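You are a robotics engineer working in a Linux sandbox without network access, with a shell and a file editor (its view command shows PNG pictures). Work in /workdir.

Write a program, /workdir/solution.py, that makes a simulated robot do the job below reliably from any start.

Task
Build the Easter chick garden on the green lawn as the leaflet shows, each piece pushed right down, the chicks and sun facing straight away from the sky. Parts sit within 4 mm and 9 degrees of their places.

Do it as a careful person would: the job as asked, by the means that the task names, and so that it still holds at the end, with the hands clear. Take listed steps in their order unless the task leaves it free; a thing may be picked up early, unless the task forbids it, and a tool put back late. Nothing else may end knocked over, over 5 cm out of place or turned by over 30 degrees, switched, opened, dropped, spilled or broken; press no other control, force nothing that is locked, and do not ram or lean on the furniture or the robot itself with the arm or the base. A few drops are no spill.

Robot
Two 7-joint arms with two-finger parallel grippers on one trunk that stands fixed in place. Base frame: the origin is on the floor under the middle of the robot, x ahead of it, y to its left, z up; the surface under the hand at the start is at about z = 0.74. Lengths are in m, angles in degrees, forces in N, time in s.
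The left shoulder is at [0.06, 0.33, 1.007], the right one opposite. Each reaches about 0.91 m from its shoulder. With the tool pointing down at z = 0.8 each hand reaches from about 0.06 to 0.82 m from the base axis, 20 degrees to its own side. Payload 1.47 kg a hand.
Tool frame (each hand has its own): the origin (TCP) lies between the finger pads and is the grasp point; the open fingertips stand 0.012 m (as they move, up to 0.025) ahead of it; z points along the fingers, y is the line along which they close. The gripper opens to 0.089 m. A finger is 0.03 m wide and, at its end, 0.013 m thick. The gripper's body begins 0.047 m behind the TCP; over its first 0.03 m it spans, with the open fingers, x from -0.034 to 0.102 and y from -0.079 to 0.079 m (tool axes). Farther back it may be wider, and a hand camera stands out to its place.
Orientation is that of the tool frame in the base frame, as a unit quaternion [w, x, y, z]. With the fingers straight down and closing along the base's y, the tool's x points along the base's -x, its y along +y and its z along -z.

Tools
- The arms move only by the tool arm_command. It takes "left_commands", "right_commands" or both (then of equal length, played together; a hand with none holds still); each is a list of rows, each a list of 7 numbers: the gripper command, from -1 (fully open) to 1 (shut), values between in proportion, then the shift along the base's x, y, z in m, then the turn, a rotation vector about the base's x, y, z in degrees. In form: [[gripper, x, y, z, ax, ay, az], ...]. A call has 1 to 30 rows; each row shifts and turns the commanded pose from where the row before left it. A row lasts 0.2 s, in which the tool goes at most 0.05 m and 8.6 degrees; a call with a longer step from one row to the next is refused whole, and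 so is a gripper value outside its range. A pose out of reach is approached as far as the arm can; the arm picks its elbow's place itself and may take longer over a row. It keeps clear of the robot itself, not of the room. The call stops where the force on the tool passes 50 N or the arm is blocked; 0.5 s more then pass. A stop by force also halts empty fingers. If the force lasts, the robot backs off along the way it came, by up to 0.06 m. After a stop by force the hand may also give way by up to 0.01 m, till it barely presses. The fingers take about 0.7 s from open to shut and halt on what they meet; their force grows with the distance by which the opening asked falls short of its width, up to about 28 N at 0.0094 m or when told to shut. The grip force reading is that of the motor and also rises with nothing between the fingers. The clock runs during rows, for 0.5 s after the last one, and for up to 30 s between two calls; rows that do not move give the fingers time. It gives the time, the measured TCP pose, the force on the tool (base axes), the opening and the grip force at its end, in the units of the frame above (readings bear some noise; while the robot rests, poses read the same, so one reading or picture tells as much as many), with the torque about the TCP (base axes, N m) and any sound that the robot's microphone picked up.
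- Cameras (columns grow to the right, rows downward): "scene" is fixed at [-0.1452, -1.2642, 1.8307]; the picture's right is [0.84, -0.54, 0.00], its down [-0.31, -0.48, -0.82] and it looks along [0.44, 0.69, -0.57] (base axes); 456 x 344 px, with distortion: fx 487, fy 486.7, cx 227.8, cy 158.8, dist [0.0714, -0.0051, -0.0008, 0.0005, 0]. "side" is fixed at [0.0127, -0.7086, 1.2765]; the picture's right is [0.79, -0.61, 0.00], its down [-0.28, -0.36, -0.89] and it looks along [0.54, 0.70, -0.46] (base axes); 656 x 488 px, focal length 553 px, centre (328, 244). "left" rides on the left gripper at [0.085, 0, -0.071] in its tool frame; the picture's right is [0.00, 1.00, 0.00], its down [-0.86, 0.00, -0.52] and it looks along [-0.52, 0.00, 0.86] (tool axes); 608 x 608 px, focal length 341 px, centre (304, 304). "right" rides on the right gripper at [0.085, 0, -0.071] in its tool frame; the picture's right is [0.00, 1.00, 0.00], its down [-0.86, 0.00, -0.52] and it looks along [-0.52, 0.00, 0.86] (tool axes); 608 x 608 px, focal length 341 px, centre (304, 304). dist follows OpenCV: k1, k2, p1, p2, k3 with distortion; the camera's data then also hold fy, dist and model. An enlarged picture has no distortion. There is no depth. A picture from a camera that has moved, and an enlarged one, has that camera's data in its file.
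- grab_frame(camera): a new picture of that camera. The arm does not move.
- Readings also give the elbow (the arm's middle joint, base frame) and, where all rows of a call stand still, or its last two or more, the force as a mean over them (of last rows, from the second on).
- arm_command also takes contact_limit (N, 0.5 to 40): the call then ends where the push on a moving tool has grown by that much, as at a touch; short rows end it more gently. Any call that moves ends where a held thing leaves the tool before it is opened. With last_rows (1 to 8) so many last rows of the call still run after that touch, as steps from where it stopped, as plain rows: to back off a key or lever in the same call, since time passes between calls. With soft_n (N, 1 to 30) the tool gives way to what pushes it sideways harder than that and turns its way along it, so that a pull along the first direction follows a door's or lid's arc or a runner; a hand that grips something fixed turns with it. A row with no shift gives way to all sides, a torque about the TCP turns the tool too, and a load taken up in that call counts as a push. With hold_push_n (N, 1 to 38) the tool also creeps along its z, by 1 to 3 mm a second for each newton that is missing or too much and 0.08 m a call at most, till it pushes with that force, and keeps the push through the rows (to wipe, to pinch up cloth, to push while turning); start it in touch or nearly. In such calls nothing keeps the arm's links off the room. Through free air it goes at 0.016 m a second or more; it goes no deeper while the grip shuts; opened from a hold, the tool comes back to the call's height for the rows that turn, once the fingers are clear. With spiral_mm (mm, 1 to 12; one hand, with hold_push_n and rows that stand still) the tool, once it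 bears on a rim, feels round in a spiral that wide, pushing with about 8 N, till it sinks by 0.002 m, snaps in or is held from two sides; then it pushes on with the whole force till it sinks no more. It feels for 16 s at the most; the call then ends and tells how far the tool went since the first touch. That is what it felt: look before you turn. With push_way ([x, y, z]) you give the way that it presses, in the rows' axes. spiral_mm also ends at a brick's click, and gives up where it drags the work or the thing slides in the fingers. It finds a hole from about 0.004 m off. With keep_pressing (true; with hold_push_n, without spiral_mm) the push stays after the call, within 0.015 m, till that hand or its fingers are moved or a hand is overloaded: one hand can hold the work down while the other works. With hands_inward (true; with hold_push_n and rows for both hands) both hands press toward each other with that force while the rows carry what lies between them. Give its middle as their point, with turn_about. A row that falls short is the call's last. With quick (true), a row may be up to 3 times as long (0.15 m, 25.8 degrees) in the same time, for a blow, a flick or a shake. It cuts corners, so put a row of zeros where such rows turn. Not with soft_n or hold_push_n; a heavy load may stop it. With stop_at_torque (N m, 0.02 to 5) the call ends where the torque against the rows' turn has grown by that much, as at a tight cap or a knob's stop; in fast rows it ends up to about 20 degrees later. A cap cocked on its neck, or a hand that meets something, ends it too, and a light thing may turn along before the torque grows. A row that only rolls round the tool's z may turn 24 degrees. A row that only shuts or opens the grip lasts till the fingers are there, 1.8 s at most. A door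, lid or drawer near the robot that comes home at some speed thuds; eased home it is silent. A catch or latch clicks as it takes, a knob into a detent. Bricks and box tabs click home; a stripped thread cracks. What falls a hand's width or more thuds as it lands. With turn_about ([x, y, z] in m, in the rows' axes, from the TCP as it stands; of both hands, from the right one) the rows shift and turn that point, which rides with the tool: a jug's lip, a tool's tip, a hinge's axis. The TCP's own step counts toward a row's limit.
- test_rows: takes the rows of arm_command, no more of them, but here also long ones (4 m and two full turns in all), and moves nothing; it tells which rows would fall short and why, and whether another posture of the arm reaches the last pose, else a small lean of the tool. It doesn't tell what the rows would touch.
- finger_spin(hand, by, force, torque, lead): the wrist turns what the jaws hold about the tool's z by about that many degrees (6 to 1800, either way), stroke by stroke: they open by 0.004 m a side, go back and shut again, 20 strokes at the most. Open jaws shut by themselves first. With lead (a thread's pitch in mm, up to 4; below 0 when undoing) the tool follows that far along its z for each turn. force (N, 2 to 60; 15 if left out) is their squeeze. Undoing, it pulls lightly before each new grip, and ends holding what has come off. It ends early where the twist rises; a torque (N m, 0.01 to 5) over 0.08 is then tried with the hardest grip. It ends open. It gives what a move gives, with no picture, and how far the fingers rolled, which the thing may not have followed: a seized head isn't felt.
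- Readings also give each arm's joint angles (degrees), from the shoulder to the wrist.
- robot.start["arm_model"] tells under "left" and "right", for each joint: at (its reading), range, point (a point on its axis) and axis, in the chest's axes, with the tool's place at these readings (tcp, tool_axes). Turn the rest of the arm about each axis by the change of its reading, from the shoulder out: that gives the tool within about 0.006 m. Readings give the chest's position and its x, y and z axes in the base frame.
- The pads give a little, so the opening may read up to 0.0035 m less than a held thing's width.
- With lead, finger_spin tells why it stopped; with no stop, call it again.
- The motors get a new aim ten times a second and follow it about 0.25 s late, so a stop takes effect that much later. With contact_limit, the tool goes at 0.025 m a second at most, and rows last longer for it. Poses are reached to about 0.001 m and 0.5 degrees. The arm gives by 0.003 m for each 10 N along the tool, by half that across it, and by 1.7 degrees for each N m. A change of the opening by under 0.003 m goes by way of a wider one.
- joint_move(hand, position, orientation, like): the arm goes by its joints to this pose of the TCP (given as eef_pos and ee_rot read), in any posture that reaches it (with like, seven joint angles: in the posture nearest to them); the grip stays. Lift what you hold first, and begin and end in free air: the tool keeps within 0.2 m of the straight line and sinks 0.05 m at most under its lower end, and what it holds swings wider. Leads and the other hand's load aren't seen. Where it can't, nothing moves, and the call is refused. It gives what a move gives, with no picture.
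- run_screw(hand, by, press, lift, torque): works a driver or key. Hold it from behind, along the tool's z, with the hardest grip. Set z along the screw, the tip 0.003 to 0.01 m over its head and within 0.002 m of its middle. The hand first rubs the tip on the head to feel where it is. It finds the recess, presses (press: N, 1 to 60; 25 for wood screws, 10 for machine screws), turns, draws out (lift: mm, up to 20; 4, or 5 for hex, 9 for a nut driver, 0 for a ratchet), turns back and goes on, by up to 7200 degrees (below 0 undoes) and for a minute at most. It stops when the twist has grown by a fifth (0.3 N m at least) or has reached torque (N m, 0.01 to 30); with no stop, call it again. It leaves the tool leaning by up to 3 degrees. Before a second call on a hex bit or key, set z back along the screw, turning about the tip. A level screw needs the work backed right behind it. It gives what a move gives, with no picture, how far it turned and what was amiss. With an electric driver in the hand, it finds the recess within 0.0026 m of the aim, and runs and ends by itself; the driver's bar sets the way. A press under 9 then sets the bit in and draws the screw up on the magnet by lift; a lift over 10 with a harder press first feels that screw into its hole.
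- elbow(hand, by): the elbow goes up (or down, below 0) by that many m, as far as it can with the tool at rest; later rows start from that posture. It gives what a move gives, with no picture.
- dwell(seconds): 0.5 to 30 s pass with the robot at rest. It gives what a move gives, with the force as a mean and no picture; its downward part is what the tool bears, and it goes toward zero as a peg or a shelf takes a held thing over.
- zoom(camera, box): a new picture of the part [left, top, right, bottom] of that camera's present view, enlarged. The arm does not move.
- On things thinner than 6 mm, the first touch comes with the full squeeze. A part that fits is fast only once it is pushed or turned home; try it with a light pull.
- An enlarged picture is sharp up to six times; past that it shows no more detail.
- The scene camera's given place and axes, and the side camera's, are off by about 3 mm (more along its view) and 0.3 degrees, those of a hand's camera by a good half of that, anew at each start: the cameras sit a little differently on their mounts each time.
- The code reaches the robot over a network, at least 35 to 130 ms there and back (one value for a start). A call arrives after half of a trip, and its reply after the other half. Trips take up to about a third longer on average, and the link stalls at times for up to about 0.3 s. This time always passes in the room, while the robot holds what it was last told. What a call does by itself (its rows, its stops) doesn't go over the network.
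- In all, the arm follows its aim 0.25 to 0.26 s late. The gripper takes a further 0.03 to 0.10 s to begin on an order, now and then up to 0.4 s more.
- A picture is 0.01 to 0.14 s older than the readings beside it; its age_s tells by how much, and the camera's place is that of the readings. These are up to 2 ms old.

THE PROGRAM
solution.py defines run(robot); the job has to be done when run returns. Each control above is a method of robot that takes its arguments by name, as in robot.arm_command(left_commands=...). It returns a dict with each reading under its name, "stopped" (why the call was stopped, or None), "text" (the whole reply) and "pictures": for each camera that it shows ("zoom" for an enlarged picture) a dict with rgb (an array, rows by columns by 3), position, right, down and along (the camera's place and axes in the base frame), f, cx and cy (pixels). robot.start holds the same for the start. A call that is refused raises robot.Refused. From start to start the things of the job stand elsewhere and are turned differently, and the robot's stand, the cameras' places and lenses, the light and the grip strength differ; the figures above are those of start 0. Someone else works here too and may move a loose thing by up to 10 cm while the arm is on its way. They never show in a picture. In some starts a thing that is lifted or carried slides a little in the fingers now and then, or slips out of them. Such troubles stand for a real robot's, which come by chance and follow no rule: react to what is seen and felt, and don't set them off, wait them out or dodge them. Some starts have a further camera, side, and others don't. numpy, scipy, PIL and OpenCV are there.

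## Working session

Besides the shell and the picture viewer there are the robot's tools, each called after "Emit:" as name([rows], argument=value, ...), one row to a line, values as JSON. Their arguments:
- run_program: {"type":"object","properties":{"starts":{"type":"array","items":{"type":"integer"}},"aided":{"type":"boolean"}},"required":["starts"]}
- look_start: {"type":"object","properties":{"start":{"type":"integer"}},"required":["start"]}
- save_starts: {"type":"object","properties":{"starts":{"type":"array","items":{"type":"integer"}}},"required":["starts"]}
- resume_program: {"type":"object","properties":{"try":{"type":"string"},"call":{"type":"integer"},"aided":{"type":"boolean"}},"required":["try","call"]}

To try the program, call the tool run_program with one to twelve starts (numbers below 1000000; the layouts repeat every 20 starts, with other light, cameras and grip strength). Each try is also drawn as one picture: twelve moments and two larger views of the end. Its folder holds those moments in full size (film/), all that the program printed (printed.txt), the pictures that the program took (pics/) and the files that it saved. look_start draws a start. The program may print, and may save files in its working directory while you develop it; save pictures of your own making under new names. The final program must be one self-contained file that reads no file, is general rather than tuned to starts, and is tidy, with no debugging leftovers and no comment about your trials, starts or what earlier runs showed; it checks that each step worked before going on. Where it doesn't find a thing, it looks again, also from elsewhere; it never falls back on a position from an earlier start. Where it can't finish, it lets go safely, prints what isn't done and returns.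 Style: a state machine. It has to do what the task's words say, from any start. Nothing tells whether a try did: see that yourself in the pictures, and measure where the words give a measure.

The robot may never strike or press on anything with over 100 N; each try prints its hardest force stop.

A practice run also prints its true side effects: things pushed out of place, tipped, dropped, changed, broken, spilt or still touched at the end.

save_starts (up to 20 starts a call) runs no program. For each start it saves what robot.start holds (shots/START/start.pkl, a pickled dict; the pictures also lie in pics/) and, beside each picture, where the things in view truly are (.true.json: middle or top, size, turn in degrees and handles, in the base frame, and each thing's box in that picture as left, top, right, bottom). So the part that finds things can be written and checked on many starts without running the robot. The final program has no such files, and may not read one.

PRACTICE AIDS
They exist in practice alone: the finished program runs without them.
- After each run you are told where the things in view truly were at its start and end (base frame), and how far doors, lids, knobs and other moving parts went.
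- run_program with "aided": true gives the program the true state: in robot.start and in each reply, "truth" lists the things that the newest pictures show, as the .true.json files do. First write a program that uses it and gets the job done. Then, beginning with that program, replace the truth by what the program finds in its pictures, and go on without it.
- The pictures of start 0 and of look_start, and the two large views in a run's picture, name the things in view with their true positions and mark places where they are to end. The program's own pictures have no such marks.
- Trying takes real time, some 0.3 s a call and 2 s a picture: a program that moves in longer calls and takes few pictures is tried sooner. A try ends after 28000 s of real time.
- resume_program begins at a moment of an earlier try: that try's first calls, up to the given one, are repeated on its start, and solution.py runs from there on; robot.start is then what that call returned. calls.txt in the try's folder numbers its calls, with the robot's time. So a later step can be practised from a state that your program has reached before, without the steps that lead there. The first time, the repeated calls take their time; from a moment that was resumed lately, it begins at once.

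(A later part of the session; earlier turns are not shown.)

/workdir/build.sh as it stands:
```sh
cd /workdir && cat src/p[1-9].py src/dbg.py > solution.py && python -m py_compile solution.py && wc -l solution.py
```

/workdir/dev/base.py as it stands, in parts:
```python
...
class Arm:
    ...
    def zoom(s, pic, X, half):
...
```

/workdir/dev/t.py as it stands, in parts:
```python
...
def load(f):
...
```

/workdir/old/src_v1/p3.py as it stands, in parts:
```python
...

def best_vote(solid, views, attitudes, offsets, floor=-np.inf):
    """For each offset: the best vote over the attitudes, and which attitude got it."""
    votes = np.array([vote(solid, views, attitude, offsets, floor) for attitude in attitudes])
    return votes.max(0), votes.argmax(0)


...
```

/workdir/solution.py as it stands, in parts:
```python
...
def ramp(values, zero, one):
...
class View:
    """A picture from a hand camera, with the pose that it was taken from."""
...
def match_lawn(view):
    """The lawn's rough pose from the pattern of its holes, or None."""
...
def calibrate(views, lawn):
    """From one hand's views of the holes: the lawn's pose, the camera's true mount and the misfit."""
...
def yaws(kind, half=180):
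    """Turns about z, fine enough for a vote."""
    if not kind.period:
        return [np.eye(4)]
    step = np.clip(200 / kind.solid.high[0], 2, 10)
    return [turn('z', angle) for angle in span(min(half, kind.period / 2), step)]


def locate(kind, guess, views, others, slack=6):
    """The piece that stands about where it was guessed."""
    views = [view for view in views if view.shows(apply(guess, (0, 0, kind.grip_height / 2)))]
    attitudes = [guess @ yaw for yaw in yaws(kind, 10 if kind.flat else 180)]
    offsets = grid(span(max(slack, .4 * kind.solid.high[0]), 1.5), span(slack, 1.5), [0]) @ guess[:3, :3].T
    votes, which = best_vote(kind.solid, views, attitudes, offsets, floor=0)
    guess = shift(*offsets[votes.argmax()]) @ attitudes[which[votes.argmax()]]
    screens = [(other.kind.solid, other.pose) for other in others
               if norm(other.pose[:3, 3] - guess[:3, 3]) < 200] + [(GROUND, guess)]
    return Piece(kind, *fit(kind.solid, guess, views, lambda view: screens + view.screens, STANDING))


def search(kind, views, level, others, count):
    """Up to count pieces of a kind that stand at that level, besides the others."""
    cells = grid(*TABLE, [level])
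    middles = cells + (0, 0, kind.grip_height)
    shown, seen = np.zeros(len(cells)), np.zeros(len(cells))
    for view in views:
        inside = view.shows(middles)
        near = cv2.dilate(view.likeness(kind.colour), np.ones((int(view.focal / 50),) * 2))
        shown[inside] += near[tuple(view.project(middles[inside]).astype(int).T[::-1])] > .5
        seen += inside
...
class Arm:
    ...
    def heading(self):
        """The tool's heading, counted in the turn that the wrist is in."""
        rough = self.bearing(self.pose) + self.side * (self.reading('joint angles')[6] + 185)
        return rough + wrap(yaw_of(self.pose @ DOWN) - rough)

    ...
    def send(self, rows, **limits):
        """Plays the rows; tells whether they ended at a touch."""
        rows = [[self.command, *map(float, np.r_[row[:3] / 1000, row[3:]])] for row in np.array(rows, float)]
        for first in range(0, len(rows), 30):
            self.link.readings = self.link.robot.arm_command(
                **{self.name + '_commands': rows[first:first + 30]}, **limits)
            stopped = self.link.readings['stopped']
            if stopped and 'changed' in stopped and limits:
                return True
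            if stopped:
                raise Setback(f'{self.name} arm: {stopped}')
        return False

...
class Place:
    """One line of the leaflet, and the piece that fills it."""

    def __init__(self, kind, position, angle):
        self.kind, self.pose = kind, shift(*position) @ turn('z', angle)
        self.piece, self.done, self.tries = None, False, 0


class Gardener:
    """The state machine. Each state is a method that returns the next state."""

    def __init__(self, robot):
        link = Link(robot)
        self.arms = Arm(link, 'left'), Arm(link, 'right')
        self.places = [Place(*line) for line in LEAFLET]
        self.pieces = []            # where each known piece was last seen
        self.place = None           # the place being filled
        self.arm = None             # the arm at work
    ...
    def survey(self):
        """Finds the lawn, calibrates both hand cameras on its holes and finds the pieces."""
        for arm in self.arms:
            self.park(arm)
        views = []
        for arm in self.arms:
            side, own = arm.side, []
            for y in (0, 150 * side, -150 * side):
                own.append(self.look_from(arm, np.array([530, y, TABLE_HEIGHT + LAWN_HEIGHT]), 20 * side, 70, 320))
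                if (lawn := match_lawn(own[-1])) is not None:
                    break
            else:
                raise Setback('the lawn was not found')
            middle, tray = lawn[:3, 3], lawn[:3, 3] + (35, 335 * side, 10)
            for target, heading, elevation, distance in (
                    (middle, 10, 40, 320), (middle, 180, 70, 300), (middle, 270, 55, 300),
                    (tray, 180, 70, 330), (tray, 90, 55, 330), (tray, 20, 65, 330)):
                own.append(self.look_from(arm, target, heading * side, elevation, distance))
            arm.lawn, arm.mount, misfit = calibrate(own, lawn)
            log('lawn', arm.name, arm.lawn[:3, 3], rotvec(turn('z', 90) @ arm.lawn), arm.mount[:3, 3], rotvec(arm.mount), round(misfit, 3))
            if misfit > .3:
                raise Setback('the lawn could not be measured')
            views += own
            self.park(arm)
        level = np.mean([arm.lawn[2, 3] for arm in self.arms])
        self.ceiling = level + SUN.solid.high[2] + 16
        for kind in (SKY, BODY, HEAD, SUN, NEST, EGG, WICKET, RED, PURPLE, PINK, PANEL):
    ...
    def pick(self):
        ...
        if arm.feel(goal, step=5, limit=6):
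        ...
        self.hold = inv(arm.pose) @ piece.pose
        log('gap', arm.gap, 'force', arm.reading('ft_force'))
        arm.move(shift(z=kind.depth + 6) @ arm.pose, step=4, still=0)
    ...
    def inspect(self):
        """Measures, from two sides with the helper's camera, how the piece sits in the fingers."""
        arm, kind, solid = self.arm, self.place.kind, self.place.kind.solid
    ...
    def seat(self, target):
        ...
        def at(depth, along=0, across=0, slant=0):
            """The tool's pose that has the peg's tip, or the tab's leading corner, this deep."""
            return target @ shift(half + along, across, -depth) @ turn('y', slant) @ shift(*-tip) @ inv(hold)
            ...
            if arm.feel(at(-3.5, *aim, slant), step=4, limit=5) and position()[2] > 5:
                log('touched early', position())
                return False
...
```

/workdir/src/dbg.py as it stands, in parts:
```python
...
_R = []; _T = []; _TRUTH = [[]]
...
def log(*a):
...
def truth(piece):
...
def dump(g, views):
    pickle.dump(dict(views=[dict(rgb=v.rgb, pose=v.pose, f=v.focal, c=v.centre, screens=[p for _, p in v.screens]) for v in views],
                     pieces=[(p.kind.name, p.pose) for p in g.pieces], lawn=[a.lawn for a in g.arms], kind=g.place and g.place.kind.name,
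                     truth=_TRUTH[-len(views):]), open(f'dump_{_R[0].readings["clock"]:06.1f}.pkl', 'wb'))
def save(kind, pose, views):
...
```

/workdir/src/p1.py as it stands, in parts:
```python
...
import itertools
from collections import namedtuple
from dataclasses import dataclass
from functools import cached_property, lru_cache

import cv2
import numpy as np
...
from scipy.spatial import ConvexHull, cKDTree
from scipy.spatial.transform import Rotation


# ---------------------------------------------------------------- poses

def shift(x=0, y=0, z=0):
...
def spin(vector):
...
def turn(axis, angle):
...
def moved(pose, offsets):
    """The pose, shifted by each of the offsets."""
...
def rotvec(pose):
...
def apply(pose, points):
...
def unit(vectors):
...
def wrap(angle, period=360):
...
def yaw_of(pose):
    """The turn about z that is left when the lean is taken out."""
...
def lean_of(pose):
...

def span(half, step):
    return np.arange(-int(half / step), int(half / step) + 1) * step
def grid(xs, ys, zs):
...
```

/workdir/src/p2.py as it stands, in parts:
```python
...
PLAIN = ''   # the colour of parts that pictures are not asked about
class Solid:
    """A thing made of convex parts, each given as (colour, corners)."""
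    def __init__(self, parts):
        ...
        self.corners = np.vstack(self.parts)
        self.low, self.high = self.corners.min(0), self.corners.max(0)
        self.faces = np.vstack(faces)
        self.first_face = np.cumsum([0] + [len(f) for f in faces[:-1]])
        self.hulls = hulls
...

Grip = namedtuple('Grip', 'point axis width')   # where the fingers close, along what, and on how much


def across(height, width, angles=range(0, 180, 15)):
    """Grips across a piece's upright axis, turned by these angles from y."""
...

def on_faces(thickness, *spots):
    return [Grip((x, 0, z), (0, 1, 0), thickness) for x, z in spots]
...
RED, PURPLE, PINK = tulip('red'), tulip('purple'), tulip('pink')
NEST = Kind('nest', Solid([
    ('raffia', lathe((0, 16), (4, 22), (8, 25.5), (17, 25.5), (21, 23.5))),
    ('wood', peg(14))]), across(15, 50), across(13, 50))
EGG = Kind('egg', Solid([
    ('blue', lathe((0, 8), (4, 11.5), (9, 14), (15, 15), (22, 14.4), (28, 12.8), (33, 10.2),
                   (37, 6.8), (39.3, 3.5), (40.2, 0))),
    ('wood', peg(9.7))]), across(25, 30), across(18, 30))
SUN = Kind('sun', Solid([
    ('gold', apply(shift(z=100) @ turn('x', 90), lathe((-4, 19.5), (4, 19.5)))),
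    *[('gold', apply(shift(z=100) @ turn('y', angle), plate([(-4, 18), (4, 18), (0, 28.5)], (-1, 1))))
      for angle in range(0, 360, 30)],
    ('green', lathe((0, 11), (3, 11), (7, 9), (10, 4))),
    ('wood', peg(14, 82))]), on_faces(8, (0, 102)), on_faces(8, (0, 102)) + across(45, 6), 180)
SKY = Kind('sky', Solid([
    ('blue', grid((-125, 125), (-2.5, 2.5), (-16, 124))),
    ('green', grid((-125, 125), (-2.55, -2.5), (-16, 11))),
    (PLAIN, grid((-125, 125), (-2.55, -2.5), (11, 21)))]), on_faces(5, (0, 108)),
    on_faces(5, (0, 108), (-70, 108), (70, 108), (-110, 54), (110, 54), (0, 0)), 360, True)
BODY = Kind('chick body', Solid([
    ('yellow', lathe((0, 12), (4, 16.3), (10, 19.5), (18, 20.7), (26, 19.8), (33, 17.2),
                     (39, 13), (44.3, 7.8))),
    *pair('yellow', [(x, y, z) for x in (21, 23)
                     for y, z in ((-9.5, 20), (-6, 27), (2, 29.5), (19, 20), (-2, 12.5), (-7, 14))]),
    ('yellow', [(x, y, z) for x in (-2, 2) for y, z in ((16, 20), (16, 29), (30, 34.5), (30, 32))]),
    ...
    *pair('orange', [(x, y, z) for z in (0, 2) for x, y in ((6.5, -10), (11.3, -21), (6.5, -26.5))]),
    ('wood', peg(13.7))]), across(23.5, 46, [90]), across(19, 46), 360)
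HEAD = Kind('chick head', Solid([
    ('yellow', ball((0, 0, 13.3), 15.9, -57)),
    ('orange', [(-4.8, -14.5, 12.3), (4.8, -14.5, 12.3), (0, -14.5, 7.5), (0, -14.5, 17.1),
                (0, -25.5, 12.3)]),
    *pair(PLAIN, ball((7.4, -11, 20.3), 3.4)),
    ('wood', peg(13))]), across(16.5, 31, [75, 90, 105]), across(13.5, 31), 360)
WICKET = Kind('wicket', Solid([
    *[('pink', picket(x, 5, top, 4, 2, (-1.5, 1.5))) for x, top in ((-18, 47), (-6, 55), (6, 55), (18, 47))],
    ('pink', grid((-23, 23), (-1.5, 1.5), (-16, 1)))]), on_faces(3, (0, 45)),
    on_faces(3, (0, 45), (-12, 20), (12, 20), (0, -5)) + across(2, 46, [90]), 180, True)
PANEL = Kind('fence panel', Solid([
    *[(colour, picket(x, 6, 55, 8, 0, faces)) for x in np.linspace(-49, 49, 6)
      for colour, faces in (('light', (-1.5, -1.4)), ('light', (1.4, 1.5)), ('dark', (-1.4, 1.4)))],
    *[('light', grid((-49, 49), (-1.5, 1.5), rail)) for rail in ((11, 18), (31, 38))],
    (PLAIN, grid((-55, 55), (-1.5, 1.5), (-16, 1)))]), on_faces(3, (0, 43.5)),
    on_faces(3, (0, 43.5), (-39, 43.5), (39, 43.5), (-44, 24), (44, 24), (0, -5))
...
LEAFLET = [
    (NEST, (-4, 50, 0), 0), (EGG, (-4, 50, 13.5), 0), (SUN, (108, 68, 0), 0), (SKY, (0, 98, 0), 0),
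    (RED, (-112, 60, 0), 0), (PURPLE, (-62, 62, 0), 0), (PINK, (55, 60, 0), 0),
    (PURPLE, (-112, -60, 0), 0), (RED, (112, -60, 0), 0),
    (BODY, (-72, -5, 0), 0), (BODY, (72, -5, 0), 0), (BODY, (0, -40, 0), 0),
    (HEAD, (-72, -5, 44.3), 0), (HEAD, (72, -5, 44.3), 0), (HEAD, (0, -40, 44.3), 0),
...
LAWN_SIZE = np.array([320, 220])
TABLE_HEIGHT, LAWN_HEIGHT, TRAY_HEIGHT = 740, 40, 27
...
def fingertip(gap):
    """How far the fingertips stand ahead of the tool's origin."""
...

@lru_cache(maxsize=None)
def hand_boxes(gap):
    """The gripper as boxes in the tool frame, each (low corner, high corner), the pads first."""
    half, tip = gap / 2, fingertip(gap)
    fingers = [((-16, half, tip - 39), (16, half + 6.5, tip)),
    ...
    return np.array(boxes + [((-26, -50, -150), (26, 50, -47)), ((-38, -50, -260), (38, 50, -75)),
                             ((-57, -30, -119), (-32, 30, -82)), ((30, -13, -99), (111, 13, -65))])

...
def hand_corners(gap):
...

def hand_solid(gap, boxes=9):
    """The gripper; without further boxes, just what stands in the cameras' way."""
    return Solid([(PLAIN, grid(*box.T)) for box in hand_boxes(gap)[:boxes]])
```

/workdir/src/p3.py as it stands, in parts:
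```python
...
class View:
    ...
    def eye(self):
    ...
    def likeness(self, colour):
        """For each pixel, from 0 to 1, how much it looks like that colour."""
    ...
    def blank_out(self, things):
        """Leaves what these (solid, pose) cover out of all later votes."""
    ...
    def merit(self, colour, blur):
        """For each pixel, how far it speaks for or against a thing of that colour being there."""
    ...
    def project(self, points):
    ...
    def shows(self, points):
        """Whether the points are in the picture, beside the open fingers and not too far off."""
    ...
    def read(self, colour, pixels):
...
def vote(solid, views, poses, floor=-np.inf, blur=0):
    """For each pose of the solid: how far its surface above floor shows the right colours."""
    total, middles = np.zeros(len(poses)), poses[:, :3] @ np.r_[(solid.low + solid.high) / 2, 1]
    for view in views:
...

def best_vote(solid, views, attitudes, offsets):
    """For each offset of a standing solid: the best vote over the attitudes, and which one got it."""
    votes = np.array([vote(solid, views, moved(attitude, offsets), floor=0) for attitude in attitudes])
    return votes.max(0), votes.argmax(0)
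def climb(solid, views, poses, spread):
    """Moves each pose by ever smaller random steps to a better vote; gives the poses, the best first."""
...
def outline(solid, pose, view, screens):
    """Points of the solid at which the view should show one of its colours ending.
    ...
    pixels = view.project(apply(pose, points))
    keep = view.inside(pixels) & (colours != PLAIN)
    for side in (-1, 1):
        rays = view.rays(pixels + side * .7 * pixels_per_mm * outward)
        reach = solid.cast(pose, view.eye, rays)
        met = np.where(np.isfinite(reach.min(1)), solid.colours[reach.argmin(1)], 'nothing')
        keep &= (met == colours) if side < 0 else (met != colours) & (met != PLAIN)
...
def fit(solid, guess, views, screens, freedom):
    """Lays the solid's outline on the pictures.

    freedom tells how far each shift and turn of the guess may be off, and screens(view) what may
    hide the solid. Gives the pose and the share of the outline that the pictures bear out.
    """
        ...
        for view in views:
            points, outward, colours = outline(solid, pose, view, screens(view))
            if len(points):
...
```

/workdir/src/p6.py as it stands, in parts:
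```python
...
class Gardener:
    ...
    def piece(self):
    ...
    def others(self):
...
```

```bash
cd /workdir; python - <<'EOF'
import re
p=open('src/p1.py').read()
p=p.replace('''def span(half, step):''','''def swing(pose, point, start, end):
    """The pose, turned about one of its points so that its direction start comes to lie along end."""
    start = pose[:3, :3] @ start
    axis = np.cross(start, end)
    angle = np.degrees(np.arctan2(norm(axis), start @ end))
    pivot = shift(*apply(pose, point))
    return pivot @ spin(axis * angle / (norm(axis) + 1e-12)) @ inv(pivot) @ pose


def span(half, step):''')
open('src/p1.py','w').write(p)

p=open('src/p2.py').read()
p=p.replace('''def on_faces(''','''def through(height, width):
    """Grips from all sides on a ball whose middle is at that height."""
    ups = np.linspace(0, 1, 80, endpoint=False)
    angles = np.arange(80) * np.pi * (3 - 5 ** .5)
    axes = np.c_[np.sqrt(1 - ups ** 2) * np.cos(angles), np.sqrt(1 - ups ** 2) * np.sin(angles), ups]
    return [Grip((0, 0, height), axis, width) for axis in axes]


def on_faces(''')
p=p.replace("across(23.5, 46, [90]), across(19, 46), 360)","across(23.5, 46, [90]), across(20, 46, [90]) + through(20, 43), 360)")
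p=p.replace("across(16.5, 31, [75, 90, 105]), across(13.5, 31), 360)","across(16.5, 31, [75, 90, 105]), through(13.3, 31), 360)")
p=p.replace('''                             ((-57, -30, -119), (-32, 30, -82)), ((30, -13, -99), (111, 13, -65))])''','''                             ((-57, -30, -119), (-32, 30, -82)), ((30, -13, -99), (111, 13, -65)),
                             ((-110, -110, -300), (110, 110, -200))])''')
p=p.replace('''def hand_solid(gap, boxes=9):
    """The gripper; without further boxes, just what stands in the cameras' way."""
    return Solid([(PLAIN, grid(*box.T)) for box in hand_boxes(gap)[:boxes]])''','''@lru_cache(maxsize=None)
def hand_solid(gap, boxes=9):
    """The first so many boxes of the gripper: two are the pads, nine may stand in a camera's way."""
    return Solid([(PLAIN, grid(*box.T)) for box in hand_boxes(gap)[:boxes]])''')
p=p.replace('''"""The gripper as boxes in the tool frame, each (low corner, high corner), the pads first."""''','''"""The gripper and wrist as boxes in the tool frame, each (low corner, high corner)."""''')
open('src/p2.py','w').write(p)

p=open('src/p3.py').read()
p=p.replace('''    keep = view.inside(pixels) & (colours != PLAIN)
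    for side in (-1, 1):''','''    keep = view.inside(pixels) & (colours != PLAIN)
    screens = [(screen, place) for screen, place in screens
               if ((extent := view.project(apply(place, screen.corners))).min(0) < pixels.max(0) + 9).all()
               and (extent.max(0) > pixels.min(0) - 9).all()]
    for side in (-1, 1):''')
open('src/p3.py','w').write(p)
EOF
cat > src/p4.py <<'EOF'
# ---------------------------------------------------------------- finding pieces

TABLE = np.arange(260, 830, 4.), np.arange(-560, 560, 4.)   # where the arms can get at things
GROUND = Solid([(PLAIN, grid((-400, 400), (-400, 400), (-40, 0)))])
SEEN, SURE = .2, .3                                         # shares of an outline that pictures bear out


@dataclass(eq=False)
class Piece:
    kind: Kind
    pose: np.ndarray
    support: float = 0          # below SEEN, it has to be looked for
    home: np.ndarray = None     # where it stood on its tray

    @property
    def points(self):
        return apply(self.pose, self.kind.solid.cloud)

    @property
    def middle(self):
        return apply(self.pose, self.kind.solid.middle)

    @property
    def standing(self):
        return lean_of(self.pose) < 15

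    def overlaps(self, other):
        return cKDTree(self.points).query(other.points)[0].min() < 3


def match(kind, guess, views, others, freedom):
    """The piece as the views show it near the guess, where the others may hide parts of it."""
    screens = [(other.kind.solid, other.pose) for other in others if other.support >= SEEN]
    screens += [(GROUND, guess)] * (lean_of(guess) < 15)
    freedom = *freedom[:5], freedom[5] if kind.period else .1
    return Piece(kind, *fit(kind.solid, guess, views, screens, freedom))


def yaws(kind, half=180):
    """Turns about z, fine enough for a vote."""
    if not kind.period:
        return [np.eye(4)]
    step = np.clip(200 / kind.solid.high[0], 2, 10)
    return [turn('z', angle) for angle in span(min(half, kind.period / 2), step)]


def locate(kind, guess, views, others):
    """The piece that stands about where it was guessed."""
    views = [view for view in views if view.shows(apply(guess, kind.core))]
    attitudes = [guess @ yaw for yaw in yaws(kind, 10 if kind.flat else 180)]
    offsets = grid(span(max(6, .4 * kind.solid.high[0]), 1.5), span(6, 1.5), [0]) @ guess[:3, :3].T
    votes, which = best_vote(kind.solid, views, attitudes, offsets, floor=0)
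    guess = shift(*offsets[votes.argmax()]) @ attitudes[which[votes.argmax()]]
    return match(kind, guess, views, others, (5, 5, 2, 1, 1, 10))


def show_colour(colour, points, views, blot):
    """Whether at least two of the views, and most that see them, show the colour near the points."""
    shown, seen = np.zeros(len(points)), np.zeros(len(points))
    for view in views:
        inside = view.shows(points)
        near = cv2.dilate(view.likeness(colour), np.ones((int(view.focal * blot) + 1,) * 2))
        shown[inside] += near[tuple(view.project(points[inside]).astype(int).T[::-1])] > .5
        seen += inside
    return (shown >= 2) & (shown >= .6 * seen)


def search(kind, views, level, others, count):
    """Up to count pieces of a kind that stand at that level, besides the others."""
    cells = grid(*TABLE, [level])
    likely = show_colour(kind.colour, cells + kind.grips[0].point, views, .017)
    attitudes = yaws(kind)
    votes, which = np.zeros(len(cells)), np.zeros(len(cells), int)
    votes[likely], which[likely] = best_vote(kind.solid, views, attitudes, cells[likely], floor=0)
    peaks = votes - .7 * ndimage.gaussian_filter(votes.clip(0).reshape(len(TABLE[0]), -1), 4).ravel()
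    cells, which, peaks = cells[votes > 2], which[votes > 2], peaks[votes > 2]
    found = []
    for _ in range(count):
        left, candidates = peaks.copy(), []
        for other in others + found:
            left[cKDTree(other.points[:, :2]).query(cells[:, :2])[0] < 8] = 0
        while len(candidates) < 5 and left.max(initial=0) > 0:
            best = left.argmax()
            left[norm(cells - cells[best], axis=1) < 15] = 0
            candidates.append(locate(kind, shift(*cells[best]) @ attitudes[which[best]], views, others + found))
        candidates = [piece for piece in candidates
                      if piece.support > SURE and not any(piece.overlaps(other) for other in others + found)]
        if not candidates:
            break
        found.append(max(candidates, key=lambda piece: piece.support))
        found[-1].home = found[-1].pose
    return found


def seek(piece, reach, views, others, relief):
    """The best match for a piece within reach of where it was last known, in whatever attitude."""
    kind, solid, dice = piece.kind, piece.kind.solid, np.random.default_rng(0)
    cells = grid(piece.middle[0] + span(reach, 5), piece.middle[1] + span(reach, 5), np.arange(2, 110, 6))
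    cells[:, 2] += relief.under(cells)
    promise = np.zeros(len(cells))
    for view in views:
        view.blank_out([(other.kind.solid, other.pose) for other in others if other.support >= SEEN] + view.screens)
        inside = view.shows(cells)
        promise[inside] += view.merit(kind.colour, .015)[tuple(view.project(cells[inside]).astype(int).T[::-1])]
    chance = promise.clip(1e-6) ** 3
    poses = moved(np.eye(4), cells[dice.choice(len(cells), 40000, p=chance / chance.sum())])
    poses[:, :3, :3] = Rotation.random(len(poses), random_state=0).as_matrix()
    poses = poses @ shift(*-kind.core)
    poses = distinct(kind, poses[np.argsort(-vote(solid, views, poses, blur=.012))], 60, 20)
    poses = distinct(kind, climb(solid, views, poses, (12, 12, 12, 30, 30, 30)), 6, 8)
    upended = poses[:2] @ shift(*solid.middle) @ turn('x', 180) @ shift(*-solid.middle)
    found = [match(kind, pose, views, others, (5, 5, 5, 10, 10, 10))
             for pose in [*poses, *upended] + [piece.pose] * (piece.support >= SEEN)]
    log('      seek', kind.name, [(*p.middle.round().astype(int).tolist(), round(lean_of(p.pose)), round(float(p.support), 2)) for p in found])
    return max(found, key=lambda piece: piece.support)


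def distinct(kind, poses, count, apart):
    """The first poses that differ from each other."""
    high = kind.solid.high * (1, 0, 1) if kind.period else kind.solid.high * (0, 0, 1)
    marks = poses[:, :3] @ np.c_[[high, kind.solid.low * (0, 1 if kind.period else 0, 1)], [1, 1]].T
    left, chosen = np.ones(len(poses), bool), []
    while len(chosen) < count and left.any():
        chosen.append(left.argmax())
        left &= norm(marks - marks[chosen[-1]], axis=1).max(1) > apart
    return poses[chosen]


class Relief:
    """The heights of the table, the trays and the lawn."""

    def __init__(self, lawn, views, pieces):
        table, shape = lawn[2, 3] - LAWN_HEIGHT, (len(TABLE[0]), -1)
        self.cells = grid(*TABLE, [table + TRAY_HEIGHT])
        covered = self.near(np.vstack([piece.points for piece in pieces]), 9).reshape(shape)
        grey = show_colour('grey', self.cells, views, 0).reshape(shape)
        patches = ndimage.label(ndimage.binary_fill_holes(ndimage.median_filter(covered | grey, 5)))[0]
        trays = np.isin(patches, patches[covered]) & (patches > 0)
        on_lawn = (abs(apply(inv(lawn), self.cells)[:, :2]) < LAWN_SIZE / 2).all(1).reshape(shape)
        self.heights = table + np.where(on_lawn, LAWN_HEIGHT, TRAY_HEIGHT * trays)

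    def near(self, points, reach):
        return cKDTree(points[:, :2]).query(self.cells[:, :2], distance_upper_bound=reach)[0] < reach

    def under(self, points):
        return self.heights[tuple(np.clip((points[..., k] - TABLE[k][0]) / 4 + .5, 0, len(TABLE[k]) - 1).astype(int)
                                  for k in (0, 1))]

    def open_spot(self, obstacles, toward):
        """A place on a tray or the lawn with much room around it, not far from toward."""
        level = ndimage.minimum_filter(self.heights, 3) == ndimage.maximum_filter(self.heights, 3)
        free = level & (self.heights > self.heights.min()) & ~self.near(obstacles, 5).reshape(level.shape)
        room = 4 * ndimage.distance_transform_edt(free).ravel()
        best = np.argmax(room - norm(self.cells[:, :2] - toward[:2], axis=1) / 10)
        return np.r_[self.cells[best, :2], self.heights.ravel()[best]]


EOF
python - <<'EOF'
p=open('/workdir/src/p2.py').read()
p=p.replace('''        self.low, self.high = self.corners.min(0), self.corners.max(0)
''','''        self.low, self.high = self.corners.min(0), self.corners.max(0)
        self.middle, self.radius = (self.low + self.high) / 2, norm(self.high - self.low) / 2
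''')
open('/workdir/src/p2.py','w').write(p)
p=open('/workdir/src/p3.py').read()
p=p.replace("np.r_[(solid.low + solid.high) / 2, 1]","np.r_[solid.middle, 1]")
p=p.replace('''def best_vote(solid, views, attitudes, offsets):
    """For each offset of a standing solid: the best vote over the attitudes, and which one got it."""
    votes = np.array([vote(solid, views, moved(attitude, offsets), floor=0) for attitude in attitudes])''','''def best_vote(solid, views, attitudes, offsets, floor=-np.inf):
    """For each offset of the solid: the best vote over the attitudes, and which one got it."""
    votes = np.array([vote(solid, views, moved(attitude, offsets), floor) for attitude in attitudes])''')
p=p.replace('''    freedom tells how far each shift and turn of the guess may be off, and screens(view) what may
    hide the solid. Gives the pose and the share of the outline that the pictures bear out.''','''    freedom tells how far each shift and turn of the guess may be off. Gives the pose and the share
    of the outline that the pictures bear out.''')
p=p.replace("outline(solid, pose, view, screens(view))","outline(solid, pose, view, screens + view.screens)")
open('/workdir/src/p3.py','w').write(p)
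EOF
grep -n "screens" src/p3.py
```

```text
16:    def __init__(self, picture, mount, screens=()):
24:        self.screens = list(screens)
140:def outline(solid, pose, view, screens):
144:    screens are the (solid, pose) of other things, which may hide it.
161:    screens = [(screen, place) for screen, place in screens
169:        for screen, place in screens:
189:def fit(solid, guess, views, screens, freedom):
199:            points, outward, colours = outline(solid, pose, view, screens + view.screens)
```

```bash
cd /workdir; cat > src/p5.py <<'EOF'
# ---------------------------------------------------------------- the arms

DOWN = turn('y', 180)
SHOULDER = np.array([60, 330, 1007])
STATION = 520                            # how far ahead the hands meet and show each other things
STANDOFF = 45                            # how far the empty hand comes and goes along its fingers
OPEN_TO_LEAVE = 12                       # added to the piece's width
STILL = np.zeros(6)

Hold = namedtuple('Hold', 'kind grip pose')   # a held piece, with its pose in the tool frame


class Setback(Exception):
    """A step did not go as it should."""


def tool_pose(place, heading, pitch=0):
    """Fingers down, then swung by pitch toward the heading; the camera is on the far side from it."""
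    return shift(*place) @ turn('z', heading) @ turn('y', -pitch) @ DOWN


class Link:
    """The robot, and its latest readings."""

    def __init__(self, robot):
        self.robot, self.readings = robot, robot.start


class Arm:
    def __init__(self, link, name):
        self.link, self.name = link, name
        self.side = 1 if name == 'left' else -1
        self.shoulder = SHOULDER * (1, self.side, 1)
        self.command = -1.
        self.camera = View(link.readings['pictures'][name], np.eye(4))
        self.lens = inv(self.pose) @ self.camera.nominal
        self.mount = np.eye(4)                                # how the camera really sits
        self.lawn = shift(z=TABLE_HEIGHT + LAWN_HEIGHT + 5)   # the lawn's pose as this arm measures it
        self.hold = None

    # ---- readings and reach

    def reading(self, key):
        return self.link.readings[f'{self.name}_{key}']

    @property
    def pose(self):
        w, x, y, z = self.reading('ee_rot')
        pose = shift(*np.array(self.reading('eef_pos')) * 1000)
        pose[:3, :3] = Rotation.from_quat((x, y, z, w)).as_matrix()
        return pose

    @property
    def gap(self):
        return self.reading('finger_gap') * 1000

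    @property
    def shape(self):
        return hand_solid(round(self.gap)), self.pose

    @property
    def ceiling(self):
        """The height above which nothing is in the way."""
        return self.lawn[2, 3] + SUN.solid.high[2] + 16

    @property
    def heading(self):
        """The tool's heading, counted in the turn that the wrist is in."""
        rough = self.bearing(self.pose) + self.side * (self.reading('joint angles')[6] + 185)
        return rough + wrap(yaw_of(self.pose @ DOWN) - rough)

    def bearing(self, pose):
        x, y, _ = pose[:3, 3] - self.shoulder
        return np.degrees(np.arctan2(y, x))

    def winding(self, pose):
        """How far the wrist is wound at a pose, from 0 to 360 between its stops."""
        return self.side * (yaw_of(pose @ DOWN) - self.bearing(pose)) % 360

    def unwound(self, pose, near):
        """The pose's heading, counted in a turn that the wrist can reach."""
        windings = self.winding(pose) + np.array([-360, 0, 360])
        headings = self.bearing(pose) + self.side * windings[(windings >= -25) & (windings <= 365)]
        return min(headings, key=lambda heading: abs(heading - near))

    def strain(self, pose):
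        """0 for an easy pose, rising toward the end of the reach and the wrist's stops."""
        to_shoulder, lean = apply(inv(pose), self.shoulder) + (0, 0, 247), lean_of(pose @ DOWN)
        stretch = np.hypot(to_shoulder[2], norm(to_shoulder[:2]) - 76)
        near_stop = ramp(abs(wrap(self.winding(pose) + 5)), 25 + lean, 5) * (3 + lean / 5)
        return np.inf if stretch > 635 else 10 * ramp(stretch, 590, 635) + near_stop

    def raised(self, pose, hold=None):
        """The pose, lifted if need be till the hand and what it holds are above the ceiling."""
        hold = hold or self.hold
        corners = np.vstack([hand_corners(30)] + ([apply(hold.pose, hold.kind.solid.corners)] if hold else []))
        return shift(z=max(0, self.ceiling - apply(pose, corners)[:, 2].min())) @ pose

    # ---- moving

    def send(self, rows, **limits):
        """Plays the rows; tells whether they ended at a touch."""
        rows = [[self.command, *map(float, np.r_[row[:3] / 1000, row[3:]])] for row in np.array(rows, float)]
        for first in range(0, len(rows), 30):
            self.link.readings = self.link.robot.arm_command(
                **{self.name + '_commands': rows[first:first + 30]}, **limits)
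            stopped = self.link.readings['stopped']
            if self.hold and not self.grips(self.hold):
                raise Setback('the piece has left the fingers')
            if stopped and 'changed' in stopped and limits:
                return True
            if stopped:
                raise Setback(f'the {self.name} arm stopped: {stopped}')
        return False

    def rows(self, poses, step, pause):
        start, heading, rows = self.pose, self.heading, []
        for end in poses:
            new_heading = self.unwound(end, heading)
            lean, new_lean = (rotvec(turn('z', -h) @ p @ DOWN) for h, p in ((heading, start), (new_heading, end)))
            way, angle = end[:3, 3] - start[:3, 3], np.hypot(new_heading - heading, norm(new_lean - lean))
            count = int(np.ceil(max(norm(way) / step, angle / min(8, step / 2), 1e-3)))
            turns = [turn('z', heading + share * (new_heading - heading)) @ spin(lean + share * (new_lean - lean))
                     for share in np.linspace(0, 1, count + 1)]
            rows += [np.r_[way / count, rotvec(b @ a.T)] for a, b in zip(turns, turns[1:])]
            rows += [STILL] * (pause if count > 1 else 0)
            start, heading = end, new_heading
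        return rows

    def is_at(self, pose):
        miss = inv(pose) @ self.pose
        return norm(miss[:3, 3]) < 8 and norm(rotvec(miss)) < 4

    def move(self, *poses, step=45, still=1, exact=True):
        """Through free air, by way of the poses."""
        for way in (poses, poses[-1:]):
            self.send(self.rows(way, step, 1) + [STILL] * still)
            if self.is_at(poses[-1]):
                return
            log('short', self.name, poses[-1][:3, 3], (inv(poses[-1]) @ self.pose)[:3, 3], rotvec(inv(poses[-1]) @ self.pose), self.reading('joint angles'))
        if exact:
            raise Setback(f'the {self.name} arm fell short')

    def travel(self, goal, **how):
        """Up, across above everything, and down to the goal."""
        self.move(self.raised(self.pose), self.raised(goal), goal, **how)

    def feel(self, *poses, step, limit):
        """Slowly by way of the poses; tells whether it stopped at a touch."""
        return self.send(self.rows(poses, step, 0), contact_limit=limit)

    def settle(self, pose, point, tolerance):
        """Works a point (tool frame) closer to where the pose has it, within a tolerance for each axis."""
        for _ in range(4):
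            miss = apply(pose, point) - apply(self.pose, point)
            askew = rotvec(pose @ inv(self.pose))
            if (abs(miss @ pose[:3, :3]) < tolerance).all() and norm(askew) < .8:
                break
            if norm(askew) >= .8:
                self.send([np.r_[pose[:3, 3] - self.pose[:3, 3], askew], STILL])
            else:
                self.send([np.r_[.8 * miss, 0, 0, 0], STILL])

    def park(self):
        self.set_opening(89)
        pose = tool_pose((400, 380 * self.side, self.ceiling + 110), 60 * self.side)
        if not self.is_at(pose):
            self.travel(pose)

    def take_post(self):
        """Goes where the camera looks level across the table, at the other hand's work."""
        self.set_opening(89)
        pose = self.viewpoint(np.array([STATION, 0, self.ceiling + 15]), 270 * self.side, 0, 420)
        if not self.is_at(pose):
            self.travel(pose)

    # ---- gripping

    def set_opening(self, width):
        self.command = float(np.clip(1 - width / 44.5, -1, 1))

    def grips(self, hold):
        return self.gap > min(.5 * hold.grip.width, 4)

    def take(self, hold):
        """Shuts the fingers on a piece whose pose in the tool frame the hold gives."""
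        self.set_opening(0)
        self.send([STILL])
        self.send([STILL])
        log('gap', self.gap, 'force', self.reading('ft_force'))
        if not self.grips(hold) or self.gap > hold.grip.width + 8:
            raise Setback('the fingers did not close on the piece as they should')
        pose, (point, axis, width) = hold.pose, hold.grip
        if width < THIN:
            pose = swing(pose, point, axis, (0, np.sign(pose[1, :3] @ axis), 0))
        self.hold = hold._replace(pose=shift(y=-apply(pose, point)[1]) @ pose)

    def let_go(self):
        """Opens by degrees, so that the piece comes to rest between the pads, and backs away."""
        width, self.hold = self.gap, None
        for extra in (2, OPEN_TO_LEAVE):
            self.set_opening(width + extra)
            self.send([STILL] * 3)
        self.move(self.pose @ shift(z=-STANDOFF), step=10, still=0)

    # ---- looking

    def viewpoint(self, target, heading, elevation, distance):
        """The pose from which the camera looks past the fingers at the target."""
        pose = tool_pose((0, 0, 0), heading, 70 - elevation)
        ahead = self.lens[:3, 3] + distance * turn('y', -20)[:3, 2]
        return shift(*target - apply(pose, ahead)) @ pose

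    def look(self, target=None, radius=None):
        """A picture; with a radius, an enlarged one of that much around the target."""
        if radius is None:
            picture = self.link.robot.grab_frame(camera=self.name)['pictures'][self.name]
        else:
            camera = self.camera
            camera.pose = self.pose @ self.lens @ self.mount
            half = int(np.clip(radius * camera.focal / norm(target - camera.eye), 51, camera.size // 2))
            x, y = np.clip(camera.project(target), half, camera.size - half).astype(int).tolist()
            picture = self.link.robot.zoom(
                camera=self.name, box=[x - half, y - half, x + half, y + half])['pictures']['zoom']
        return View(picture, self.mount, [self.shape])

    def look_from(self, target, angles, distance, radius=None):
        """Pictures of the target from each (heading toward the arm's own side, elevation) within reach."""
        views = []
        self.set_opening(89)
        for heading, elevation in angles:
            pose = self.raised(self.viewpoint(target, heading * self.side, elevation, distance))
            if self.strain(pose) < np.inf:
                self.travel(pose, still=3, exact=False)
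                views.append(self.look(target, radius))
        return views

    def look_round(self, target, radius):
        return self.look_from(target, ((15, 55), (100, 55), (190, 70), (280, 55)), 270, radius)

    def look_over(self, middle):
        """Pictures of the lawn, whose middle is given, and of the tray on the arm's side."""
        views = self.look_from(middle, ((10, 40), (180, 70), (270, 55)), 310)
        views += self.look_from(middle + (35, 335 * self.side, 10), ((180, 70), (90, 55), (20, 65)), 330)
        self.park()
        return views


EOF
cat > src/p6.py <<'EOF'
# ---------------------------------------------------------------- planning

PITCHES = 0, 15, -15, 25, -25, 35, -35, 45, -45, 55, -55
GRASP_DEPTH = 14                         # how far ahead of the tool's origin a grip's point comes to lie
OPEN_TO_RECEIVE = 30
WAY_UP = [(0, 0, rise) for rise in (20, 45, 80)]

Grasp = namedtuple('Grasp', 'cost hold opening grounded')   # grounded: the fingertips go down to the surface


def way_out(pose):
    """Offsets along which the empty hand leaves a pose: back along its fingers, then up."""
    back = -STANDOFF * pose[:3, 2]
    return [share * back for share in (0, .5, 1)] + [back + (0, 0, rise) for rise in (30, 70)]


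def clearance(pose, gap, points, offsets=((0, 0, 0),)):
    """How near the gripper comes to the points at the pose, shifted by any of the offsets."""
    distance = norm(points[:, :2] - pose[:2, 3], axis=1)
    points = points[distance < np.where(np.arange(len(points)) % 5, 70, 300)]
    local = apply(inv(pose), np.vstack([points - offset for offset in offsets])).T.astype(np.float32)
    boxes = hand_boxes(gap)[..., None].astype(np.float32)
    outside = np.maximum(boxes[:, 0] - local, local - boxes[:, 1]).clip(0)
    return np.sqrt((outside ** 2).sum(1).min(initial=1e4))


def grasps(piece, grips, relief=None):
    """The ways to close on a piece that leave the pads enough of it above the ground."""
    for grip, sign in itertools.product(grips, (1, -1)):
        point, axis = apply(piece.pose, grip.point), piece.pose[:3, :3] @ grip.axis
        if abs(axis[2]) > .8:
            continue
        by_edges = piece.kind.flat and grip.width > THIN
        closing = sign * (unit(axis * (1, 1, 0)) if by_edges else axis)
        ahead = unit(closing * closing[2] - (0, 0, 1))
        frame = shift(*point)
        frame[:3, :3] = np.c_[np.cross(closing, ahead), closing, ahead]
        for pitch, aside in itertools.product(PITCHES, (0,) if piece.standing else (0, 8, -8)):
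            pose = frame @ turn('y', pitch) @ shift(aside, 0, -GRASP_DEPTH)
            pads = apply(pose, hand_corners(grip.width)[:16])
            rise = max(0, (relief.under(pads) - pads[:, 2]).max()) if relief else 0
            pose = shift(z=rise) @ pose
            x, _, z = apply(inv(pose), point + np.outer((-.5, .5), axis) * grip.width).T
            bite = min(fingertip(grip.width) - z.max(), 16 - abs(x).max(), 11)
            if bite > .5:
                yield Grasp((11 - bite) ** 2 / 5 + abs(aside) / 8, Hold(piece.kind, grip, inv(pose) @ piece.pose),
                            grip.width + (10 if by_edges else 16), rise > 0)


def fits_hand(piece, grasp):
    """Whether the hand gets to the grasp, and shuts, without meeting other parts of the piece."""
    pose = piece.pose @ inv(grasp.hold.pose)
    return (clearance(pose, grasp.hold.grip.width + 4, piece.points) > .2
            and clearance(pose, grasp.opening, piece.points, way_out(pose)) > 3)


class Planner:
    """Rates the ways to take a place's piece and to get it there. Lower costs are better."""

    def __init__(self, arms, place, others, relief):
        self.arms, self.place, self.relief, self.costs = arms, place, relief, {}
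        self.obstacles = np.vstack([piece.points for piece in others if piece.support >= SEEN] + [np.zeros((1, 3))])

    def cost(self, arm, pose, gap, hold):
        """How awkward it is for an arm to come to a pose and leave it again."""
        key = arm.name, gap, (pose.round(2) + 0).tobytes()
        if key not in self.costs:
            self.costs[key] = self.rate(arm, pose, gap, hold)
        return self.costs[key]

    def rate(self, arm, pose, gap, hold):
        lean = lean_of(pose @ DOWN)
        if lean > 62 or (strain := arm.strain(pose) + arm.strain(arm.raised(pose, hold))) == np.inf:
            return np.inf
        hand = hand_solid(gap, 13).cloud
        points = apply(pose, hand)
        under = (points[:, 2] - self.relief.under(points) - .08 * (fingertip(gap) - 30 - hand[:, 2]).clip(0)).min()
        if under < -2 or (room := clearance(pose, gap, self.obstacles, way_out(pose) + WAY_UP)) < .5:
            return np.inf
        toward_leaflet = (apply(inv(arm.lawn), points) @ (0, 1, -.3)).max() - 245
        return (strain + lean / 16 + (max(0, lean - 35) / 8) ** 2 + max(0, 14 - room) ** 2 / 4
                + np.clip(6 - under, 0, 5) ** 2 + (max(0, toward_leaflet) / 10) ** 2)

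    def seating(self, arm, hold, seat, period, heading):
        """The easiest of a seat's equal turns for a held piece, as (cost, the piece's pose)."""
        options = []
        for angle in range(0, 360, period or 15):
            target = seat @ turn('z', angle)
            pose = shift(z=1) @ target @ inv(hold.pose)
            cost = self.cost(arm, pose, hold.grip.width + OPEN_TO_LEAVE, hold)
            options.append((cost + (cost < np.inf and abs(arm.unwound(pose, heading) - heading) / 60), target))
        return min(options, key=first)

    def placing(self, arm, hold, heading):
        return self.seating(arm, hold, arm.lawn @ self.place.pose, hold.kind.period, heading)

    def parking(self, arm, hold, heading):
        """Back in its tray, turned as it may be, a piece can be taken afresh."""
        home, kind = self.place.piece.home, hold.kind
        if home is None:
            return np.inf, None
        cost, target = self.seating(arm, hold, upright(home, (0, 0, 0)), 180 if kind.flat else 0, heading)
        return cost + 45, target

    def passing(self, giver, hold):
        """A hand-over, as (cost, (the giver's pose, the taker's hold))."""
        taker, piece = self.arms[giver is self.arms[0]], Piece(hold.kind, np.eye(4))
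        hand = apply(inv(hold.pose), hand_solid(hold.grip.width, 13).cloud)
        takes, options = [], [(np.inf, None)]
        for grasp in grasps(piece, [grip for grip in hold.kind.spare_grips if grip.width < THIN]):
            pose = inv(grasp.hold.pose)
            cost = self.placing(taker, grasp.hold, 180 * taker.side)[0]
            if (cost < np.inf and (room := clearance(pose, OPEN_TO_RECEIVE, hand, way_out(pose)[:3])) > 5
                    and fits_hand(piece, grasp)):
                takes.append((cost + max(0, 20 - room) ** 2 / 10, grasp.hold))
        for (cost, taken), lean, roll in itertools.product(
                sorted(takes, key=first)[:4], (35, 45, 55), range(0, 360, 15)):
            give = (shift(STATION, 0, giver.ceiling) @ turn('x', -lean * giver.side) @ DOWN @ turn('z', roll)
                    @ shift(*-apply(hold.pose, hold.kind.solid.middle)))
            between = hold.pose @ inv(taken.pose)
            give = shift(z=15) @ taker.raised(giver.raised(give, hold) @ between, taken) @ inv(between)
            askew = norm((give @ between)[:3, 2] - unit(np.array([0, giver.side, -1])))
            options.append((35 + cost + 40 * askew ** 2 + giver.strain(give) + taker.strain(give @ between),
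                            (give, taken)))
        return min(options, key=first)

    def picking(self, arm, limit=np.inf):
        """The best grasp on the piece where it is, counting what has to follow; as (cost, grasp)."""
        piece, options, best = self.place.piece, [], (limit, None)
        for grasp in grasps(piece, piece.kind.grips if piece.standing else piece.kind.spare_grips, self.relief):
            pose = piece.pose @ inv(grasp.hold.pose)
            options.append((grasp.cost + lean_of(pose @ DOWN) / 16, grasp, pose))
        for least, grasp, pose in sorted(options, key=first):
            if least >= best[0]:
                break
            heading = arm.unwound(pose, 90 * arm.side)
            cost = grasp.cost + self.cost(arm, pose, grasp.opening, grasp.hold) + abs(heading - 90 * arm.side) / 200
            if cost >= best[0] or not fits_hand(piece, grasp):
                continue
            onward = self.placing(arm, grasp.hold, heading)[0]
            if not piece.standing and onward > 45 and cost + 35 < best[0]:
                onward = min(onward, self.parking(arm, grasp.hold, heading)[0], self.passing(arm, grasp.hold)[0],
                             150 + lean_of(pose @ DOWN))
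            if cost + onward < best[0]:
                best = cost + onward, grasp
        return best


EOF
cat > src/p7.py <<'EOF'
# ---------------------------------------------------------------- the job

MAX_TRIES = 6        # at each place
MAX_SETBACKS = 30    # in all


class Place:
    """One line of the leaflet, and the piece that fills it."""

    def __init__(self, kind, position, angle):
        self.kind, self.pose = kind, shift(*position) @ turn('z', angle)
        self.piece, self.done, self.tries = None, False, 0

    def rests_on(self, other):
        return (self.pose[:2, 3] == other.pose[:2, 3]).all() and self.pose[2, 3] > other.pose[2, 3]


def seat(arm, target):
    """Brings the held piece to a hole or slot and pushes it right down; tells whether it got there."""
    kind, hold = arm.hold.kind, arm.hold.pose
    half = kind.solid.high[0] if kind.flat else 0
    tip = np.array([half, 0, -kind.depth])
    slant = max(3, np.degrees(np.arctan(4.5 / half))) if kind.flat else 0

    def at(depth, along=0, across=0, slant=0):
        """The tool's pose that has the peg's tip, or the tab's leading corner, this deep."""
        return target @ shift(half + along, across, -depth) @ turn('y', slant) @ shift(*-tip) @ inv(hold)

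    def position():
        return apply(inv(target) @ arm.pose @ hold, tip) - (half, 0, 0)

    def enter():
        """Tries spot after spot till the tip sinks in. A touch well above the surface ends that."""
        if kind.flat:
            aims = [(-2.5, across) for across in (0, .5, -.5, 0, 1, -1, 1.6, -1.6)]
        else:
            aims = [(0, 0), (0, 0), (1.6, 0), (-1.6, 0), (0, 1.6), (0, -1.6)]
        arm.travel(at(-28, *aims[0], slant))
        for number, aim in enumerate(aims):
            start = at(-3.5, *aim, slant)
            if all(arm.feel(start, step=step, limit=5) and position()[2] > 5 for step in (4, 1.5)):
                log('touched early', position())
                return False
            arm.settle(start, apply(hold, tip), (.8, .3, 1.5) if kind.flat else (.6, .6, 1.5))
            before = position()
            touched = arm.feel(shift(z=-5.5 - position()[2]) @ arm.pose, step=1, limit=3)
            log('  probe', aim, before, '->', position(), touched, arm.reading('ft_force'))
            if position()[2] < -2.2:
                return True
            if position()[2] > 2 and number:
                return False
        return False

    def push():
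        if kind.flat:
            across = position()[1]
            touched = arm.feel(at(5, 1.2, across, slant), at(9, 1.2, across), at(12, 0, across), step=1, limit=12)
            log('  level', position(), touched, arm.reading('ft_force'))
        for limit in (8, 12):
            touched = arm.feel(shift(z=-kind.depth - 4.5 - position()[2]) @ arm.pose, step=1.2, limit=limit)
            height = (inv(target) @ arm.pose @ hold)[2, 3]
            log('  push', (inv(target) @ arm.pose @ hold)[:3, 3], touched, arm.reading('ft_force'))
            if height < 2:
                break
        return -4 < height < kind.depth - 4.5

    if not (enter() and push()):
        arm.move(shift(z=kind.depth + 6) @ arm.pose, step=4)
        return False
    if (load := arm.reading('ft_force')[2]) > 2:
        arm.send([np.r_[0, 0, .3 * load, 0, 0, 0], STILL, STILL])
    return True


class Gardener:
    """The state machine. Each state is a method that returns the next state."""

    def __init__(self, robot):
        self.robot, link = robot, Link(robot)
        self.arms = Arm(link, 'left'), Arm(link, 'right')
        self.places = [Place(*line) for line in LEAFLET]
        self.relief = None
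        self.place = None           # the place being filled
        self.arm = self.arms[0]     # the arm at work
        self.plan = None            # what the last state has worked out for the next
        self.attempts = 0           # at getting the held piece anywhere
        self.doubt = False          # whether the held piece may sit otherwise than thought

    def run(self):
        state, setbacks = self.survey, 0
        while state and setbacks < MAX_SETBACKS:
            try:
                state = state()
            except (Setback, self.robot.Refused) as setback:
                log('SETBACK', state.__name__, setback)
                print(f'Setback in {state.__name__}: {setback}')
                state, setbacks = self.recover, setbacks + 1
        if state:
            self.give_up()
        for place in self.places:
            if not place.done:
                print(f'Not done: the {place.kind.name} at {place.pose[:2, 3]} on the lawn')

    # ---- helpers

    @property
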